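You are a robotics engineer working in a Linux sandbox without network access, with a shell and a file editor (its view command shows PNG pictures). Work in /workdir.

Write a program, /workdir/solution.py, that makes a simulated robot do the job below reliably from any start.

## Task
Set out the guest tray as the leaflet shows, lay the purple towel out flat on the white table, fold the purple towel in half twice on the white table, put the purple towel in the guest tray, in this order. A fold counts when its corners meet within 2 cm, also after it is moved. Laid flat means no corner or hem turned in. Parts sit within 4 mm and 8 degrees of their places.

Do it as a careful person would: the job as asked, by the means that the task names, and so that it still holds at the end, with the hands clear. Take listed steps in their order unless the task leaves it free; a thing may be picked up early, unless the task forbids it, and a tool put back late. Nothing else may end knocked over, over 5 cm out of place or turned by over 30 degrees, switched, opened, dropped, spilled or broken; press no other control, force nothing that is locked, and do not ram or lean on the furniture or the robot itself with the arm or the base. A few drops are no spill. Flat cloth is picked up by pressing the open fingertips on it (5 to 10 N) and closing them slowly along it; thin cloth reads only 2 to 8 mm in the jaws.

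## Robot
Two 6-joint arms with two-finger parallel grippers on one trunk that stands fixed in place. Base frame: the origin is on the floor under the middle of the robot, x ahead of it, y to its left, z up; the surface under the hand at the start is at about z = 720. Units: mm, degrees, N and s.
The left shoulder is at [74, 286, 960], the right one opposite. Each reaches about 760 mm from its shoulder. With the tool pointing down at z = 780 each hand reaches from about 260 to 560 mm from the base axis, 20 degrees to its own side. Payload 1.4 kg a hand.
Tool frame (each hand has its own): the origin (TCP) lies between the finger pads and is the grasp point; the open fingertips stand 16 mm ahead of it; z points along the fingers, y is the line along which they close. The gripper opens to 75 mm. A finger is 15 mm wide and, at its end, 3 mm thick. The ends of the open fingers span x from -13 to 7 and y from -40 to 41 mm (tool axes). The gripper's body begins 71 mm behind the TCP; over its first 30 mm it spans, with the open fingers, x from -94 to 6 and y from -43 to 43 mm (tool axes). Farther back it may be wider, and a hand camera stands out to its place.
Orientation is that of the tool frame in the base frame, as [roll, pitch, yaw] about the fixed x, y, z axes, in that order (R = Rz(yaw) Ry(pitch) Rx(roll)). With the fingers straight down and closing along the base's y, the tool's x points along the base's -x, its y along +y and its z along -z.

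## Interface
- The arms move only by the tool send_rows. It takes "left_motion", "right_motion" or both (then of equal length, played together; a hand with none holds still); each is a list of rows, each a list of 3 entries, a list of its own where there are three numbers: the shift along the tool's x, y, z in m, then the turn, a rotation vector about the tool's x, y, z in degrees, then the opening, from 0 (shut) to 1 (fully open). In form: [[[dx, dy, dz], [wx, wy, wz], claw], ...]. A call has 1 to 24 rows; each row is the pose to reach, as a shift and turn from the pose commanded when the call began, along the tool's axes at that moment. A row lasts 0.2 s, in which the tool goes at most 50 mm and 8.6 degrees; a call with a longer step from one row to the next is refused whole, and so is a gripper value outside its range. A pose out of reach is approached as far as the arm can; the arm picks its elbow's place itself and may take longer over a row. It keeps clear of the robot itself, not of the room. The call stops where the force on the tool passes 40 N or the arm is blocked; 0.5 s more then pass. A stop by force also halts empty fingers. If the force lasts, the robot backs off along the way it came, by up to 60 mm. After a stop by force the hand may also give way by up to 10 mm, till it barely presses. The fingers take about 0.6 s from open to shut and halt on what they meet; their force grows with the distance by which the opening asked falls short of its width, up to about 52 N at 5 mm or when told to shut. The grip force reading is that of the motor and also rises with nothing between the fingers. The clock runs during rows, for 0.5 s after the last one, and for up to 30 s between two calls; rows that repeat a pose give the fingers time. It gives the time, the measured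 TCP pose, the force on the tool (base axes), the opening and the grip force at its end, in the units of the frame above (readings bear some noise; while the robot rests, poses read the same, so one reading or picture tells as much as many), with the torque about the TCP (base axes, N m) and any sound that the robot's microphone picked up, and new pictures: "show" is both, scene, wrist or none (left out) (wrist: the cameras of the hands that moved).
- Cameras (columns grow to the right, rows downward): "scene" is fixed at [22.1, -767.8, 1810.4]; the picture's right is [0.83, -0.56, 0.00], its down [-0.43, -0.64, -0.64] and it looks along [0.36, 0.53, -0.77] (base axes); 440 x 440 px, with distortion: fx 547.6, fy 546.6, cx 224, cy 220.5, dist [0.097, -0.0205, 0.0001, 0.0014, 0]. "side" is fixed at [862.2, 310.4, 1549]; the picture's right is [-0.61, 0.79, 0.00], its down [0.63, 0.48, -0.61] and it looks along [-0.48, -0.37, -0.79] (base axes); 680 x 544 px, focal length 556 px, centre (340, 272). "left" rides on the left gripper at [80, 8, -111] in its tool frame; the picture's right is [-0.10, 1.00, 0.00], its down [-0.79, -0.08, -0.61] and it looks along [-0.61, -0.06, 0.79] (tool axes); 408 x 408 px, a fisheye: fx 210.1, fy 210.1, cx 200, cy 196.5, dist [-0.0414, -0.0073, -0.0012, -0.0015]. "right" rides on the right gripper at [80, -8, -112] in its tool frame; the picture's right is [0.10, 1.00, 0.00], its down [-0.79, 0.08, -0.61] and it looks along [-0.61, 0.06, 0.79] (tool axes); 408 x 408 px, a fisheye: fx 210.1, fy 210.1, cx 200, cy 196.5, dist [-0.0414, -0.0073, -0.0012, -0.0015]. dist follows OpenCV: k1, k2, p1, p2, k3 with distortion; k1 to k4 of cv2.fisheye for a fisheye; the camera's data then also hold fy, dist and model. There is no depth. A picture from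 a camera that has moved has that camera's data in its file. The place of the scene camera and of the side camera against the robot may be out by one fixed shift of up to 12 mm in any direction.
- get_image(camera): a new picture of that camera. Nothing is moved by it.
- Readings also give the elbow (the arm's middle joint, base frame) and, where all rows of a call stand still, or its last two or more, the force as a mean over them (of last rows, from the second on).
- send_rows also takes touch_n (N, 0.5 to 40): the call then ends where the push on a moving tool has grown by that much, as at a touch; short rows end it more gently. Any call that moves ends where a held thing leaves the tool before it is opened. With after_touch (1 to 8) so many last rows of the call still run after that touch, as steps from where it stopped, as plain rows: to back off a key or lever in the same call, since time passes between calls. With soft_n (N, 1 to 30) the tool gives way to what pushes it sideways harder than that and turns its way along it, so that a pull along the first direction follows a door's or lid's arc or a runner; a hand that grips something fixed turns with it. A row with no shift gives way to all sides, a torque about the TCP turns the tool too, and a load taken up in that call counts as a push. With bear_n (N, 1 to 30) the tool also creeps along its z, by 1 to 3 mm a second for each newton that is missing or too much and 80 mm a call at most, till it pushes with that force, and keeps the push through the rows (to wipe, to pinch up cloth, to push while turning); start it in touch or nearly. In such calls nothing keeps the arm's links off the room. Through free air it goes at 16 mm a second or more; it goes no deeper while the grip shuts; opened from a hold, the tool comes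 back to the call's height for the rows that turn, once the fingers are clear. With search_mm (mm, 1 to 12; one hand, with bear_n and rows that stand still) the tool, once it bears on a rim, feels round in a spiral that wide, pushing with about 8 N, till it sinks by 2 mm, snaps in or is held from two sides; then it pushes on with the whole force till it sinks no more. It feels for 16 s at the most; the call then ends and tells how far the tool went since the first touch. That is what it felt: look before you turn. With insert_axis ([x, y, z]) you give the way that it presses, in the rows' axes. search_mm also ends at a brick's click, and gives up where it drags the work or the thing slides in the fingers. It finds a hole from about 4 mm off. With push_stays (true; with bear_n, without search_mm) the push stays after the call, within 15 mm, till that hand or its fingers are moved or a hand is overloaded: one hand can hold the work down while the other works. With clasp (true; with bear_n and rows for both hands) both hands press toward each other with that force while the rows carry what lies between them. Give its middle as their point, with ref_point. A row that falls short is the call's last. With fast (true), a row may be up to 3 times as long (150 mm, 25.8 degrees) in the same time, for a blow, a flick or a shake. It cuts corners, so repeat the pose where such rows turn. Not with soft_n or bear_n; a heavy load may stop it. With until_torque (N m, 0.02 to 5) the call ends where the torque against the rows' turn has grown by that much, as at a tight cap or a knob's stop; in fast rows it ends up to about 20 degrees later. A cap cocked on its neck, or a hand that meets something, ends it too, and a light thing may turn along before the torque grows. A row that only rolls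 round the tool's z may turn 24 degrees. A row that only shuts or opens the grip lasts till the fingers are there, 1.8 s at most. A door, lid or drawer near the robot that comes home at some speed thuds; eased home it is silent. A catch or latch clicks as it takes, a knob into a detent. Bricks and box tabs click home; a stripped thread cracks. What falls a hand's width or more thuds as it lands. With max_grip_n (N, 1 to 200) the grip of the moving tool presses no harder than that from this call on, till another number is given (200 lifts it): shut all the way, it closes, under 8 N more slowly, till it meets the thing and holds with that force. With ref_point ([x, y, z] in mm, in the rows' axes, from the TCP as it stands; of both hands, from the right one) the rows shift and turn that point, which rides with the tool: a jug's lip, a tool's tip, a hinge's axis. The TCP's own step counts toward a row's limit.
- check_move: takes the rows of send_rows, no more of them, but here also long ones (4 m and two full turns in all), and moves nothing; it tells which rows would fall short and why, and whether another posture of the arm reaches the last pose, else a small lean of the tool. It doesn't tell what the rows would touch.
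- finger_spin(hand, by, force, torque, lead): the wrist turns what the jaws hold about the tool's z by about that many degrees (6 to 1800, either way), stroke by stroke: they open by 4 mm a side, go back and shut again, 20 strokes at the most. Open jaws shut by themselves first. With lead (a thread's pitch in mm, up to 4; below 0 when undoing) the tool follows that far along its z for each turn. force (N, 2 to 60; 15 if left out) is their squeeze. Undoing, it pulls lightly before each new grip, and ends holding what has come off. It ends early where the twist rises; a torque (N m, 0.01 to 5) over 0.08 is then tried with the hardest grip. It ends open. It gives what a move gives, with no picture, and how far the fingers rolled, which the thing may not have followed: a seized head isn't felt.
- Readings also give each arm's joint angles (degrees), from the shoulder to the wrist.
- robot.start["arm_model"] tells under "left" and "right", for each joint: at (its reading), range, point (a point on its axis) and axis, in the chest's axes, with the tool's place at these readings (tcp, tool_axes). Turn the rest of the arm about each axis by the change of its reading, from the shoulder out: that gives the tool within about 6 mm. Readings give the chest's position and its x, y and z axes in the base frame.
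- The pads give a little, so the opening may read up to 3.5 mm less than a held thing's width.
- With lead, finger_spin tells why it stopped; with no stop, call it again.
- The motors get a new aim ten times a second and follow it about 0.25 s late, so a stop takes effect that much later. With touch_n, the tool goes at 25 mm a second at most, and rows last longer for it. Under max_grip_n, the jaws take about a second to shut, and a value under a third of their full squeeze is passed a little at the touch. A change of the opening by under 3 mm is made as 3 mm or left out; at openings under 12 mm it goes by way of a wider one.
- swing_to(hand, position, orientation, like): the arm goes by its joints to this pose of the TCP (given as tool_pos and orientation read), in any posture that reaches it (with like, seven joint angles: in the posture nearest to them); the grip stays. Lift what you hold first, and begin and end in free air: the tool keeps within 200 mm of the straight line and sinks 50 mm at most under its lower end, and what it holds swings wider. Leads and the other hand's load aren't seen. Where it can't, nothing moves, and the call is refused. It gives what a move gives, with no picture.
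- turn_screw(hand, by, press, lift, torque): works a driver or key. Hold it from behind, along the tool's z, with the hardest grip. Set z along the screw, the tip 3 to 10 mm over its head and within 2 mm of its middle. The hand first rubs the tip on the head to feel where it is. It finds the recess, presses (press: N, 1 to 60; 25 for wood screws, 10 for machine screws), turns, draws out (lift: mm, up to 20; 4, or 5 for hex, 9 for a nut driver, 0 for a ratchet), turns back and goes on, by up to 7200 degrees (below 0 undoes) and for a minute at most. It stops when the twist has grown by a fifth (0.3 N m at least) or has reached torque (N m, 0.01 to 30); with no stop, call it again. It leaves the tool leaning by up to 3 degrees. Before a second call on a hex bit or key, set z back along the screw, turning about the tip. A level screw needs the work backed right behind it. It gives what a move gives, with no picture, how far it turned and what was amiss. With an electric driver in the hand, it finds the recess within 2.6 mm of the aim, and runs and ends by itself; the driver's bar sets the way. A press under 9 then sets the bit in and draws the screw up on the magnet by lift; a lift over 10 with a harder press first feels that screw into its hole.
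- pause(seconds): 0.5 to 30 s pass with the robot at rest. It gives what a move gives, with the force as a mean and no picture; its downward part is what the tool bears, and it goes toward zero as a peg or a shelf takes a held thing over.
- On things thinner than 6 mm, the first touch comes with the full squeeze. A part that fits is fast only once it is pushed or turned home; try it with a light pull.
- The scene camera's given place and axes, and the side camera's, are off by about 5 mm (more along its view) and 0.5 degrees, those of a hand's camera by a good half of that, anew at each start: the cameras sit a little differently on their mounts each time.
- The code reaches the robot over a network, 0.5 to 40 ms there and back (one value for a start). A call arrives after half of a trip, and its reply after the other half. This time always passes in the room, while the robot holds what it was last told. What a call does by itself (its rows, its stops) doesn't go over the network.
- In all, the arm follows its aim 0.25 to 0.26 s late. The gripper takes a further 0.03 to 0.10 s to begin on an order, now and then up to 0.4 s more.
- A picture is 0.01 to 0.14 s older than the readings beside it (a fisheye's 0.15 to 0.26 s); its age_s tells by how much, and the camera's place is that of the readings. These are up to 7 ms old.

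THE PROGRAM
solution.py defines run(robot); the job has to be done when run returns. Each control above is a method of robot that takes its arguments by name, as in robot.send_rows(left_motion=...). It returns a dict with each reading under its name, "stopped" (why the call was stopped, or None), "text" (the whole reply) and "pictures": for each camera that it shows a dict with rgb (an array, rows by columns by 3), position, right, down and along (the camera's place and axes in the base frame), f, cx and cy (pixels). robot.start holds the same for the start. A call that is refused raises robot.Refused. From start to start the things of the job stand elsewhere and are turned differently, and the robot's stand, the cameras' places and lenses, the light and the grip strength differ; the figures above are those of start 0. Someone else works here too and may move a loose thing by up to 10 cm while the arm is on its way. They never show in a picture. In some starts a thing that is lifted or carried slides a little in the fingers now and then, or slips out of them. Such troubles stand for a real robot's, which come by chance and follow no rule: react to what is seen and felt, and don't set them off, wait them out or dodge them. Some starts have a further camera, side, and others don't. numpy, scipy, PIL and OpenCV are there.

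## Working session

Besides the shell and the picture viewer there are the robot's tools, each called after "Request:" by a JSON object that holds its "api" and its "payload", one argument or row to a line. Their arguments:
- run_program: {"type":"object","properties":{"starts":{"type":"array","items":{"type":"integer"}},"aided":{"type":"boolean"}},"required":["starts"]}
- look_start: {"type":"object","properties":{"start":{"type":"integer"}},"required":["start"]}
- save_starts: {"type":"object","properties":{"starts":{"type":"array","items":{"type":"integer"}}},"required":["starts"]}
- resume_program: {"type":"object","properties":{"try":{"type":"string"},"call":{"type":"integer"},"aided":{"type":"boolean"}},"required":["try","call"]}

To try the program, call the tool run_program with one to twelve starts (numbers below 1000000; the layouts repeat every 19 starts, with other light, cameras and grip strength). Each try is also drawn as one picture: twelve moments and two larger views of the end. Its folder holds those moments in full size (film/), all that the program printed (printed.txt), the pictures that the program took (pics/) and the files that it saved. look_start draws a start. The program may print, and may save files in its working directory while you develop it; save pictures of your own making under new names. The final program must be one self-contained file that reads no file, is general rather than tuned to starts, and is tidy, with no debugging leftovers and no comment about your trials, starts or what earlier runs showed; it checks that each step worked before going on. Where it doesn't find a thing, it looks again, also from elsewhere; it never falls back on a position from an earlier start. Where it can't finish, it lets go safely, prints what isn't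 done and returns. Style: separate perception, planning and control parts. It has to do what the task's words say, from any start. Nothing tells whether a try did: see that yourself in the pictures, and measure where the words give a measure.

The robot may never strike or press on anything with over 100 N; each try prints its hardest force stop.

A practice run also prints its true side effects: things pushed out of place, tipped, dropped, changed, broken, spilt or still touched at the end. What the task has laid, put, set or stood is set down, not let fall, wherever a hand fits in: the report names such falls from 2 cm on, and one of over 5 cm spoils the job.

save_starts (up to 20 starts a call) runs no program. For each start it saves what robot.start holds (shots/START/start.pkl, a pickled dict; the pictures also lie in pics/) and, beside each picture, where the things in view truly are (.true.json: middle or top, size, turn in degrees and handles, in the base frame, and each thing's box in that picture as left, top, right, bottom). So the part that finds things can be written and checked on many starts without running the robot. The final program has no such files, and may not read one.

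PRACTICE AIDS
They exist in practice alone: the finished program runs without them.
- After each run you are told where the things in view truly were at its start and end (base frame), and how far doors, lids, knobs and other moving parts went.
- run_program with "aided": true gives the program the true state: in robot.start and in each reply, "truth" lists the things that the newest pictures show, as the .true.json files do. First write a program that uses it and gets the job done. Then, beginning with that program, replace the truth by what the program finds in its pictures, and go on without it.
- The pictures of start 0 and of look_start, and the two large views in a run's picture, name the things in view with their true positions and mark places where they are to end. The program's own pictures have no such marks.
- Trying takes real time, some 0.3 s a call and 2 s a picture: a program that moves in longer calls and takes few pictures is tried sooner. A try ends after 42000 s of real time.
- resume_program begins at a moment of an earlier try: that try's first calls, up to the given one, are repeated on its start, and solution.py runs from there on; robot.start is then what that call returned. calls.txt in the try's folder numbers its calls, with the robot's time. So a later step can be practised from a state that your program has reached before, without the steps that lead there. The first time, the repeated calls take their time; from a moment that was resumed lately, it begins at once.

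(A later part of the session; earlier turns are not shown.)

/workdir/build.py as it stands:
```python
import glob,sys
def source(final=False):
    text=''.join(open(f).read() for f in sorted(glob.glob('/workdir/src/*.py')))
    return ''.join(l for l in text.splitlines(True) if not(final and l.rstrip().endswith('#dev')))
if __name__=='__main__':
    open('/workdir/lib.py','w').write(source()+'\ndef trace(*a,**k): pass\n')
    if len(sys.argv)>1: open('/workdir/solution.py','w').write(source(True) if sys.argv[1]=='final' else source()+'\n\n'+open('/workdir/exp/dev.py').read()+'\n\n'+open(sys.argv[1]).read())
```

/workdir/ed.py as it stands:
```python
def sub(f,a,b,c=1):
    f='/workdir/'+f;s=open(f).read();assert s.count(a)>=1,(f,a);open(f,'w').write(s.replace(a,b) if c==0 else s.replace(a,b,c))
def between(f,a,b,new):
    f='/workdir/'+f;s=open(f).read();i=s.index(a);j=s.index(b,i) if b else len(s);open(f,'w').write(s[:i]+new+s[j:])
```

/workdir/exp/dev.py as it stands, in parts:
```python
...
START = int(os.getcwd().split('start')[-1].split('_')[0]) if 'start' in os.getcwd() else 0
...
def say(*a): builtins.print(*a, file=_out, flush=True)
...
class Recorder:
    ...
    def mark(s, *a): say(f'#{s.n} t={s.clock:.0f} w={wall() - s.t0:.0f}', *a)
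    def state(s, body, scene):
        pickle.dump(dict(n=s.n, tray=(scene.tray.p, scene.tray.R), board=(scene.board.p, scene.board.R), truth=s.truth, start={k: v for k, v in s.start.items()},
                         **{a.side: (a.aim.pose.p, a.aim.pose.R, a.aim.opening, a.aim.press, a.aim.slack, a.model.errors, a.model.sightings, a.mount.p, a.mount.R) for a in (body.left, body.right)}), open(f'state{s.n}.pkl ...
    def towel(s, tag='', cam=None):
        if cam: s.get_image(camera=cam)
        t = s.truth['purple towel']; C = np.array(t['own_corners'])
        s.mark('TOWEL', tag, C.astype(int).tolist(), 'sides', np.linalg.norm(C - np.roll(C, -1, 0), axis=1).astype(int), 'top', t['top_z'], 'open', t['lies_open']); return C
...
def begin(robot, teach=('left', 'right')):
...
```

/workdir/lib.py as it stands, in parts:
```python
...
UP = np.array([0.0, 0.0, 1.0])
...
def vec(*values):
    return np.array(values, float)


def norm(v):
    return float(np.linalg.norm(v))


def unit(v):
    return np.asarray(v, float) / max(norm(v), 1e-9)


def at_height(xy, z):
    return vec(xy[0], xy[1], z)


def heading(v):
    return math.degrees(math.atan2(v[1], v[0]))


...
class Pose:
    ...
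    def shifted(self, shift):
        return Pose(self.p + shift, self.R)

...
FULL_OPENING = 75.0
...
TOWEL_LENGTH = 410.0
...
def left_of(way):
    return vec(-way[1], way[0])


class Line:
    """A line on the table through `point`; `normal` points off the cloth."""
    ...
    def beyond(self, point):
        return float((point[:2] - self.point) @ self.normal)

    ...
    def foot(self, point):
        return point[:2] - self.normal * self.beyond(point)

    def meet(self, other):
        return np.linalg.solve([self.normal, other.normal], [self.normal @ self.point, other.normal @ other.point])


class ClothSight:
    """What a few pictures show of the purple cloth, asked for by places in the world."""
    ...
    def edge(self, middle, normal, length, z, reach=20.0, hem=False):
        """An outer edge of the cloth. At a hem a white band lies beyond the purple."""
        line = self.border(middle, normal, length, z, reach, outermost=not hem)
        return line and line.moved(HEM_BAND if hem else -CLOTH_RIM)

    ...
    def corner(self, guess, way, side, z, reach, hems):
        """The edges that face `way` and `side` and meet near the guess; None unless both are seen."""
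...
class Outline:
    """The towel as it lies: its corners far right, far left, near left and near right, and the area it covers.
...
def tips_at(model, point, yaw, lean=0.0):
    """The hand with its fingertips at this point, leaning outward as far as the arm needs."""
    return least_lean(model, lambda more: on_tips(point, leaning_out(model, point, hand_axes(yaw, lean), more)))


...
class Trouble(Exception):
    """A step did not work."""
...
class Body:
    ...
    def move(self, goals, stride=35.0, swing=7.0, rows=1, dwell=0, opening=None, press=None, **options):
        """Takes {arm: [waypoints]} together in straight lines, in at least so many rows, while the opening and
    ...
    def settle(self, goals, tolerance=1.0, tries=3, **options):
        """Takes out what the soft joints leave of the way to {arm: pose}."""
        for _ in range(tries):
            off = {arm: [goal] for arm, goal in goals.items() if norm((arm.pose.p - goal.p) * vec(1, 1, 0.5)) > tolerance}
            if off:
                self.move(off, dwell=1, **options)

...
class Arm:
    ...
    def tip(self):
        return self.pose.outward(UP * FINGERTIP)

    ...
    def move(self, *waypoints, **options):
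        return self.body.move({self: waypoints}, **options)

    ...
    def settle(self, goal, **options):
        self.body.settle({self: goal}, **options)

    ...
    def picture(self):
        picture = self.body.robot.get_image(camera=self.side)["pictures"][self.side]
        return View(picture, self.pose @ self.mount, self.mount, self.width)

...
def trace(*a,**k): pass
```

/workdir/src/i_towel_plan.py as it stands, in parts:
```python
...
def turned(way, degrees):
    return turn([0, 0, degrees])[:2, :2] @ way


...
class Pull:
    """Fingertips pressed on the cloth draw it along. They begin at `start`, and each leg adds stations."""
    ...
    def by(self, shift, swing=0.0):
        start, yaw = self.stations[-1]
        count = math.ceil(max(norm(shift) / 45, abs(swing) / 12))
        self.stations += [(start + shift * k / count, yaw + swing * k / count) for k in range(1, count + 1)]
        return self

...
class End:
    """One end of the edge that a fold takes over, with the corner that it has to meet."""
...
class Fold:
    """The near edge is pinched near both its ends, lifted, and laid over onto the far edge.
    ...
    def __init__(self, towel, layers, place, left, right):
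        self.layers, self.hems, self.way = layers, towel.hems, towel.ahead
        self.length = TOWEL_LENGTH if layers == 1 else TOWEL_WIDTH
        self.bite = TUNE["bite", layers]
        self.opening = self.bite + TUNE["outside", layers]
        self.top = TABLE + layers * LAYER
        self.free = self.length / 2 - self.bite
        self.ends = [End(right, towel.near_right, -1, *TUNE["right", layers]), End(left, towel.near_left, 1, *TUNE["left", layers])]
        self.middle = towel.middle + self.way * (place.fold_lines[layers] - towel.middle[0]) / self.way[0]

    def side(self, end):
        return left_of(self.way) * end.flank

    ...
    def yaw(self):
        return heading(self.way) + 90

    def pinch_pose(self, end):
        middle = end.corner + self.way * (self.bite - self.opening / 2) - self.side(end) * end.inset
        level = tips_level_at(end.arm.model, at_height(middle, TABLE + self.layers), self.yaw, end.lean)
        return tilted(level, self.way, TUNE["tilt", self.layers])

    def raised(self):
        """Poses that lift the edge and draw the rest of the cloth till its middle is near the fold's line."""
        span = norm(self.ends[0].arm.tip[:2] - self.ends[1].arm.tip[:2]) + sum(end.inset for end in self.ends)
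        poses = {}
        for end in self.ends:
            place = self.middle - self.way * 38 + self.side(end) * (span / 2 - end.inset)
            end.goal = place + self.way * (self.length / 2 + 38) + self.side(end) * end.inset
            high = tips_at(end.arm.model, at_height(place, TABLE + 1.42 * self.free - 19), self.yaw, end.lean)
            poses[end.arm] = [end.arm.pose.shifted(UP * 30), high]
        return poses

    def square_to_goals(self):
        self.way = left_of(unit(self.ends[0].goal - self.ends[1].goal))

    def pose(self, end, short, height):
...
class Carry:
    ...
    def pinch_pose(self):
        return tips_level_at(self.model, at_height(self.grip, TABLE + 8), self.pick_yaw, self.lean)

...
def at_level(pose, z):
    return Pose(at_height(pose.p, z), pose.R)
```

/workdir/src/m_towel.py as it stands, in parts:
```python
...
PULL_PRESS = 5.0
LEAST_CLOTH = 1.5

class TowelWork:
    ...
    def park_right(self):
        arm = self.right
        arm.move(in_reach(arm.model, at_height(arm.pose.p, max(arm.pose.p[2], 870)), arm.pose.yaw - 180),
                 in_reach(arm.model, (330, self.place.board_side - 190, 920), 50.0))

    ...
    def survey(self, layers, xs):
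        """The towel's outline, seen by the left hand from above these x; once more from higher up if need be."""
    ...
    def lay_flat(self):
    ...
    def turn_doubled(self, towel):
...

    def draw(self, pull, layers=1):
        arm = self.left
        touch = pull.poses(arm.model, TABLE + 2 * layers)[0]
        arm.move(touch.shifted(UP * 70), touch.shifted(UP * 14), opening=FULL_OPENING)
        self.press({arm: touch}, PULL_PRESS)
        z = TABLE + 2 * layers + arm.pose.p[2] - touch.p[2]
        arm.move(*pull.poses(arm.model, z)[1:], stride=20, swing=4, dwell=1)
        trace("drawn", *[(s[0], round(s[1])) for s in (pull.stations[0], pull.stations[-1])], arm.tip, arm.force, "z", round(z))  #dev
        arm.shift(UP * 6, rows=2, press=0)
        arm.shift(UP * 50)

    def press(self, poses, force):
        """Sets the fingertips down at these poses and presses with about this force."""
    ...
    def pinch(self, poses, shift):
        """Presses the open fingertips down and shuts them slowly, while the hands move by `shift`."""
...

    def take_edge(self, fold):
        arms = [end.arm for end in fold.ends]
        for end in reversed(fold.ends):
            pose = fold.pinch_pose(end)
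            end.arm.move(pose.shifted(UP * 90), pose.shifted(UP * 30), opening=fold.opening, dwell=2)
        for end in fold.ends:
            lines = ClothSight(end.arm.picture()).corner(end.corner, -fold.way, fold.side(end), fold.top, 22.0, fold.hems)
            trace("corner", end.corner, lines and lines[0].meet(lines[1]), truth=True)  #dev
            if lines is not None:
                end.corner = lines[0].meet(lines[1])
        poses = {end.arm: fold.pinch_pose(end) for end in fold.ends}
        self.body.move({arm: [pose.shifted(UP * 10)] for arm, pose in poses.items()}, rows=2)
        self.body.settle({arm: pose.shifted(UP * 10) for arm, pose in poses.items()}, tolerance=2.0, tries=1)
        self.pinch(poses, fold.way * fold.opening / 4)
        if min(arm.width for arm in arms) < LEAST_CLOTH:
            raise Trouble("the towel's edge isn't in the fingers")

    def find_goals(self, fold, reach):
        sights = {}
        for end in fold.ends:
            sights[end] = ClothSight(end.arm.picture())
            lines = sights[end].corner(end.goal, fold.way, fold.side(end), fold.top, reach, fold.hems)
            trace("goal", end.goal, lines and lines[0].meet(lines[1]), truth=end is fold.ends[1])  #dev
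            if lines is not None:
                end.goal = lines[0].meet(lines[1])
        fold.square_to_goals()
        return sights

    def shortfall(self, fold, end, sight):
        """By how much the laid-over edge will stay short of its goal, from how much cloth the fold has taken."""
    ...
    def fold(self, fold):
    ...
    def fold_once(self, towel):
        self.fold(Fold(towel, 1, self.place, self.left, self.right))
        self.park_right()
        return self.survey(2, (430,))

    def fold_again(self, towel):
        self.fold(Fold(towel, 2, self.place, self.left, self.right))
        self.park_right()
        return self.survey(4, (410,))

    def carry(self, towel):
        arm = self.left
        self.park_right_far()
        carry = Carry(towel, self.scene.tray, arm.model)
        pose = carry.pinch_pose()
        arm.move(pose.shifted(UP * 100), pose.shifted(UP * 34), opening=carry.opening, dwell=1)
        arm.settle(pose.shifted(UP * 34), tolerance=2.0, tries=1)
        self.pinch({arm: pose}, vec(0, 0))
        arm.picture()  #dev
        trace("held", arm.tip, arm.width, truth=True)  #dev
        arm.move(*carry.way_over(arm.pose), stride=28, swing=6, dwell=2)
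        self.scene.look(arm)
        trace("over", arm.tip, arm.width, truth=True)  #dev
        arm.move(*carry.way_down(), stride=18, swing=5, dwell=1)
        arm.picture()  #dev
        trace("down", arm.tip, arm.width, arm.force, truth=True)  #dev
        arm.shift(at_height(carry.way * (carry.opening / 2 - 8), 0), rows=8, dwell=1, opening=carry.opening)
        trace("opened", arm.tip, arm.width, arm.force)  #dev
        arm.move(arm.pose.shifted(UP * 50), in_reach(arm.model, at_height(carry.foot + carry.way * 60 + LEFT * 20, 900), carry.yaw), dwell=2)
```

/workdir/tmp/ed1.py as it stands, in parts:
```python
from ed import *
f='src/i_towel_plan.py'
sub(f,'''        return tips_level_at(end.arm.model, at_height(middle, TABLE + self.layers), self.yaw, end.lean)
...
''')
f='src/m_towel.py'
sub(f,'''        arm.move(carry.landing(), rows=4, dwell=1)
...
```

```bash
cd /workdir && cat ed.py && cat > tmp/p1.py <<'EOF'
from ed import *
f='src/i_towel_plan.py'
sub(f,'''        self.middle = towel.middle + self.way * (place.fold_lines[layers] - towel.middle[0]) / self.way[0]
''','''        if layers == 2 and TUNE["alone"]:  #dev
            self.ends = [End(left, towel.near_right, -1, *TUNE["right", layers])]  #dev
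        self.middle = towel.middle + self.way * (place.fold_lines[layers] - towel.middle[0]) / self.way[0]
''')
sub(f,'''        span = norm(self.ends[0].arm.tip[:2] - self.ends[1].arm.tip[:2]) + sum(end.inset for end in self.ends)
''','''        span = norm(self.ends[0].arm.tip[:2] - self.ends[-1].arm.tip[:2]) + sum(end.inset for end in self.ends)
        span = span if len(self.ends) > 1 else TOWEL_LENGTH / 2  #dev
''')
sub(f,'''        self.way = left_of(unit(self.ends[0].goal - self.ends[1].goal))
''','''        if len(self.ends) == 1:  #dev
            self.way = unit(self.way + getattr(self, "seen_way", self.way))  #dev
            return  #dev
        self.way = left_of(unit(self.ends[0].goal - self.ends[1].goal))
''')
f='src/m_towel.py'
sub(f,'''truth=end is fold.ends[1])  #dev
            if lines is not None:
''','''truth=end is fold.ends[-1])  #dev
            if lines is not None:
                fold.seen_way = unit(lines[0].normal - left_of(lines[1].normal) * end.flank)  #dev
''')
between(f,'    def take_edge(self, fold):','    def find_goals','''    def take_edge(self, fold):
        for end in reversed(fold.ends):
            pose = fold.pinch_pose(end)
            end.arm.move(pose.shifted(UP * 90), pose.shifted(UP * 30), opening=fold.opening, dwell=2)
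        ends = fold.ends
        for _ in range(3):
            for end in ends:
                lines = ClothSight(end.arm.picture()).corner(end.corner, -fold.way, fold.side(end), fold.top, 22.0, fold.hems)
                trace("corner", end.corner, lines and lines[0].meet(lines[1]), truth=True)  #dev
                if lines is not None:
                    end.corner = lines[0].meet(lines[1])
            poses = {end.arm: fold.pinch_pose(end) for end in ends}
            self.body.move({arm: [pose.shifted(UP * 10)] for arm, pose in poses.items()}, rows=2)
            self.body.settle({arm: pose.shifted(UP * 10) for arm, pose in poses.items()}, tolerance=2.0, tries=1)
            self.pinch(poses, fold.way * fold.opening / 4)
            ends = [end for end in ends if end.arm.width < LEAST_CLOTH[fold.layers]]
            if not ends or _ == 2:
                return
            self.spread({end.arm: poses[end.arm] for end in ends}, fold.opening)
        raise Trouble("the towel's edge isn't in the fingers")

    def spread(self, poses, opening):
        """Undoes a pinch: the fingers open while they press, back to where they stood, and rise."""
        self.body.move({arm: [arm.pose.shifted(UP * -3)] for arm in poses}, rows=2, press=PULL_PRESS)
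        self.body.move({arm: [at_level(pose, arm.pose.p[2])] for arm, pose in poses.items()}, rows=6, dwell=1, opening=opening)
        self.body.move({arm: [arm.pose.shifted(UP * 6)] for arm in poses}, rows=2, press=0)
        self.body.move({arm: [pose.shifted(UP * 32)] for arm, pose in poses.items()}, dwell=2)

''')
sub(f,'LEAST_CLOTH = 1.5','LEAST_CLOTH = {1: 1.5, 2: 6.2, 4: 15.0}')
sub(f,'''    def draw(self, pull, layers=1):''','''    def draw(self, pull, layers=1, force=PULL_PRESS, opening=FULL_OPENING):''')
sub(f,'''touch.shifted(UP * 14), opening=FULL_OPENING)
        self.press({arm: touch}, PULL_PRESS)''','''touch.shifted(UP * 14), opening=opening)
        self.press({arm: touch}, force)''')
sub(f,'''        self.fold(Fold(towel, 2, self.place, self.left, self.right))
''','''        self.last = Fold(towel, 2, self.place, self.left, self.right)
        self.fold(self.last)
''')
sub(f,'''        arm.settle(pose.shifted(UP * 34), tolerance=2.0, tries=1)
        self.pinch({arm: pose}, vec(0, 0))
''','''        arm.settle(pose.shifted(UP * 34), tolerance=2.0, tries=1)
        for _ in range(3):
            self.pinch({arm: pose}, vec(0, 0))
            if arm.width > LEAST_CLOTH[4] or _ == 2:
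                break
            self.spread({arm: pose}, carry.opening)
            pose = pose.shifted(at_height(-carry.pick_way * 8, 0))
            arm.move(pose.shifted(UP * 34), dwell=1)
''')
EOF
python tmp/p1.py && cat > exp/e19.py <<'EOF'
#        alone inset tipR tipL
TABLEV={2:(0,26,38,36),3:(0,26,32,30),7:(0,26,44,40),9:(0,26,38,36),16:(0,48,38,36),0:(0,48,32,30),
 5:(0,48,44,40),15:(0,48,38,36),1:(1,70,36,0),12:(1,70,28,0),17:(1,90,36,0),18:(1,90,28,0)}
v=TABLEV.get(START%19,TABLEV[2]);big=v[1]>45
TUNE={("on",1):14,("on",2):12,("low",1):14,("low",2):14,"sweep":(22,15),('bite',1):30,('bite',2):44,('outside',1):18,('outside',2):18,'tail':20,'across':10,'drag':8,('stripe',1):7,('stripe',-1):0,
 ('right',1):(0,30,17),('left',1):(0,20,-1),('right',2):(0 if v[0] else 30 if big else 25,v[1],0 if v[0] else -4),('left',2):(-24 if big else -20,20 if big else 26,0),'alone':v[0],
 ('back',1,1):0,('back',1,-1):0,('back',2,-1):4,('back',2,1):0,('tip',-1):v[2],('tip',1):v[3],('tilt',1):0,('tilt',2):5}
def closeup(w,t,rec):
    L=w.left;c=t.far_right
    L.move(tips_at(L.model,(c[0]+10,c[1]+10,800),0,0),dwell=2);L.picture();rec.mark('closeup')
def square(w,t,rec):
    f=w.last;edge=Line(f.ends[-1].goal,f.way)
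    for inset,tag in ((48,'FIXED'),(150,'AGAIN')):
        place=edge.foot(t.far_right+t.left*inset);over=edge.beyond(t.far_right+(t.far_left-t.far_right)*inset/205)
        say('over',round(over))
        w.draw(Pull(place+edge.normal*(max(over,0)+20),heading(edge.normal)).by(-edge.normal*(max(over,0)+21)),0,3.0,60)
        w.left.picture();rec.towel(tag)
def experiment(robot):
    rec,body,scene,L,R=begin(robot)
    w=TowelWork(body,scene)
    if rec.fake:
        C=[np.array(rec.truth['purple towel']['own_corners'])[:,:2]];p=w.place
        def rect(c,hx,hy,h=0,hems=(True,False)): return Outline([np.array(c)+turned(vec(a*hx,b*hy),h) for a,b in((1,-1),(1,1),(-1,1),(-1,-1))],1,hems)
        seq=[Outline(C[0],1,(True,False)),rect((p.near+205,p.middle),205,135),rect((394,p.middle),102,135),rect((432,p.middle+90),102,135,-43),rect(p.turned,135,102,4,(False,True)),rect((392,p.turned[1]),68,102,0,(False,True)),rect((382,p.turned[1]),68,102,0,(False,True))]
        if C[0][:2,0].mean()<p.far-30: seq.insert(1,rect((p.far-120,p.middle),120,135))
        globals()['find_towel']=lambda *a:seq.pop(0)
        ClothSight.corner=ClothSight.edge=ClothSight.stripe=lambda *a,**k:None;scene.look=lambda a:a.picture()
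    say('variant',v,'yb',w.place.board_side)
    w.park_right()
    t=w.lay_flat();rec.towel('FLAT')
    t=w.fold_once(t);rec.towel('FOLD1')
    t=w.turn_doubled(t);rec.towel('TURNED');rec.state(body,scene)
    t=w.fold_again(t);rec.towel('FOLD2');rec.state(body,scene)
    square(w,t,rec)
    t=w.survey(4,(410,));rec.state(body,scene)
    w.carry(t);rec.towel('END','left');0
EOF
python build.py exp/e19.py && python dry.py 2 3 7 9 16 0 5 15 1 12 17 18 2>&1 | grep -E "=====|CRASH|LIMIT|Error" | head -50
```

```text
def sub(f,a,b,c=1):
    f='/workdir/'+f;s=open(f).read();assert s.count(a)>=1,(f,a);open(f,'w').write(s.replace(a,b) if c==0 else s.replace(a,b,c))
def between(f,a,b,new):
    f='/workdir/'+f;s=open(f).read();i=s.index(a);j=s.index(b,i) if b else len(s);open(f,'w').write(s[:i]+new+s[j:])
===== 2
   LIMIT 70 right [ 48.  71.  42.  53.  90. -42.] [447.  88. 767.]
   LIMIT 71 right [ 46.  63.  42.  53.  90. -44.] [473.  89. 835.]
   LIMIT 163 right [ 41.  58.  43.  62.  70. -50.] [452.  73. 874.]
===== 3
   LIMIT 12 right [-53.  -2.  98.  80.  90. -53.] [ 182. -519. 1014.]
   LIMIT 69 right [ 44.  71.  41.  59.  90. -46.] [459.  45. 769.]
   LIMIT 71 right [ 43.  65.  43.  59.  90. -47.] [476.  46. 816.]
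===== 7
   LIMIT 66 right [ 70.  66.  42.  63.  87. -21.] [243. 174. 803.]
   LIMIT 87 right [ 52.  66.  43.  32.  90. -38.] [472. 185. 837.]
   LIMIT 177 right [ 51.  71.  43.  42.  73. -40.] [414. 169. 772.]
===== 9
   LIMIT 6 left [26. 56. 43. 69. 93. 32.] [504.  62. 885.]
   LIMIT 50 right [ 66.  62.  43.  62.  85. -24.] [274. 175. 833.]
   LIMIT 58 right [ 64.  84.  42.  48.  85. -25.] [279. 148. 647.]
===== 16
   LIMIT 65 right [ 70.  66.  42.  63.  87. -21.] [243. 174. 803.]
   LIMIT 86 right [ 52.  66.  43.  32.  90. -38.] [472. 185. 837.]
   LIMIT 178 right [ 49.  71.  42.  33.  68. -41.] [443. 192. 787.]
===== 0
   LIMIT 70 right [ 51.  71.  42.  41.  90. -40.] [457. 137. 770.]
   LIMIT 71 right [ 49.  64.  43.  43.  90. -41.] [473. 137. 836.]
   LIMIT 163 right [ 45.  64.  43.  45.  67. -45.] [458. 144. 841.]
===== 5
   LIMIT 6 left [47. 54. 43. 76. 92. 84.] [380. -98. 901.]
   LIMIT 83 right [ 46.  71.  42.  56.  90. -44.] [459.  64. 769.]
   LIMIT 252 left [ 55.  69.  43.  51.  81. -34.] [ 374. -154.  778.]
===== 15
   LIMIT 6 left [43. 55. 43. 67. 91. 80.] [431. -98. 902.]
   LIMIT 70 right [ 46.  71.  42.  55.  90. -44.] [459.  64. 769.]
   LIMIT 240 left [ 50.  70.  43.  44.  76. -38.] [ 424. -153.  778.]
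===== 1
   LIMIT 87 right [ 49.  65.  42.  44.  90. -41.] [473. 138. 836.]
===== 12
   LIMIT 84 right [ 48.  71.  42.  53.  90. -42.] [447.  89. 768.]
   LIMIT 85 right [ 46.  64.  42.  53.  90. -44.] [473.  90. 835.]
   LIMIT 166 left [ 20.  13. 159. -15.  76. 117.] [297. 127. 784.]
===== 17
   LIMIT 12 right [-4.  6. 91. 81. 90. -4.] [ 321. -320. 1012.]
   LIMIT 84 right [ 46.  71.  41.  56.  90. -44.] [459.  64. 769.]
   LIMIT 166 left [ 20.  15. 159. -18.  74. 118.] [296. 122. 784.]
===== 18
   LIMIT 64 right [ 70.  66.  42.  64.  87. -21.] [243. 174. 803.]
   LIMIT 85 right [ 52.  66.  43.  32.  90. -38.] [472. 185. 837.]
```

```bash
cd /workdir && python - <<'EOF'
from ed import *
sub('src/i_towel_plan.py','''        return heading(self.way) + 90
''','''        if len(self.ends) == 1:  #dev
            return heading(self.way) - 90  #dev
        return heading(self.way) + 90
''')
EOF
python build.py exp/e19.py && python dry.py 1 12 17 18 2>&1 | grep -E "=====|CRASH|LIMIT.*left|Error" | head -50
```

```text
===== 1
===== 12
   LIMIT 244 left [ 53.  69.  43.  61.  85. -36.] [ 374. -106.  777.]
===== 17
   LIMIT 245 left [ 55.  69.  43.  51.  81. -34.] [ 374. -154.  778.]
===== 18
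```

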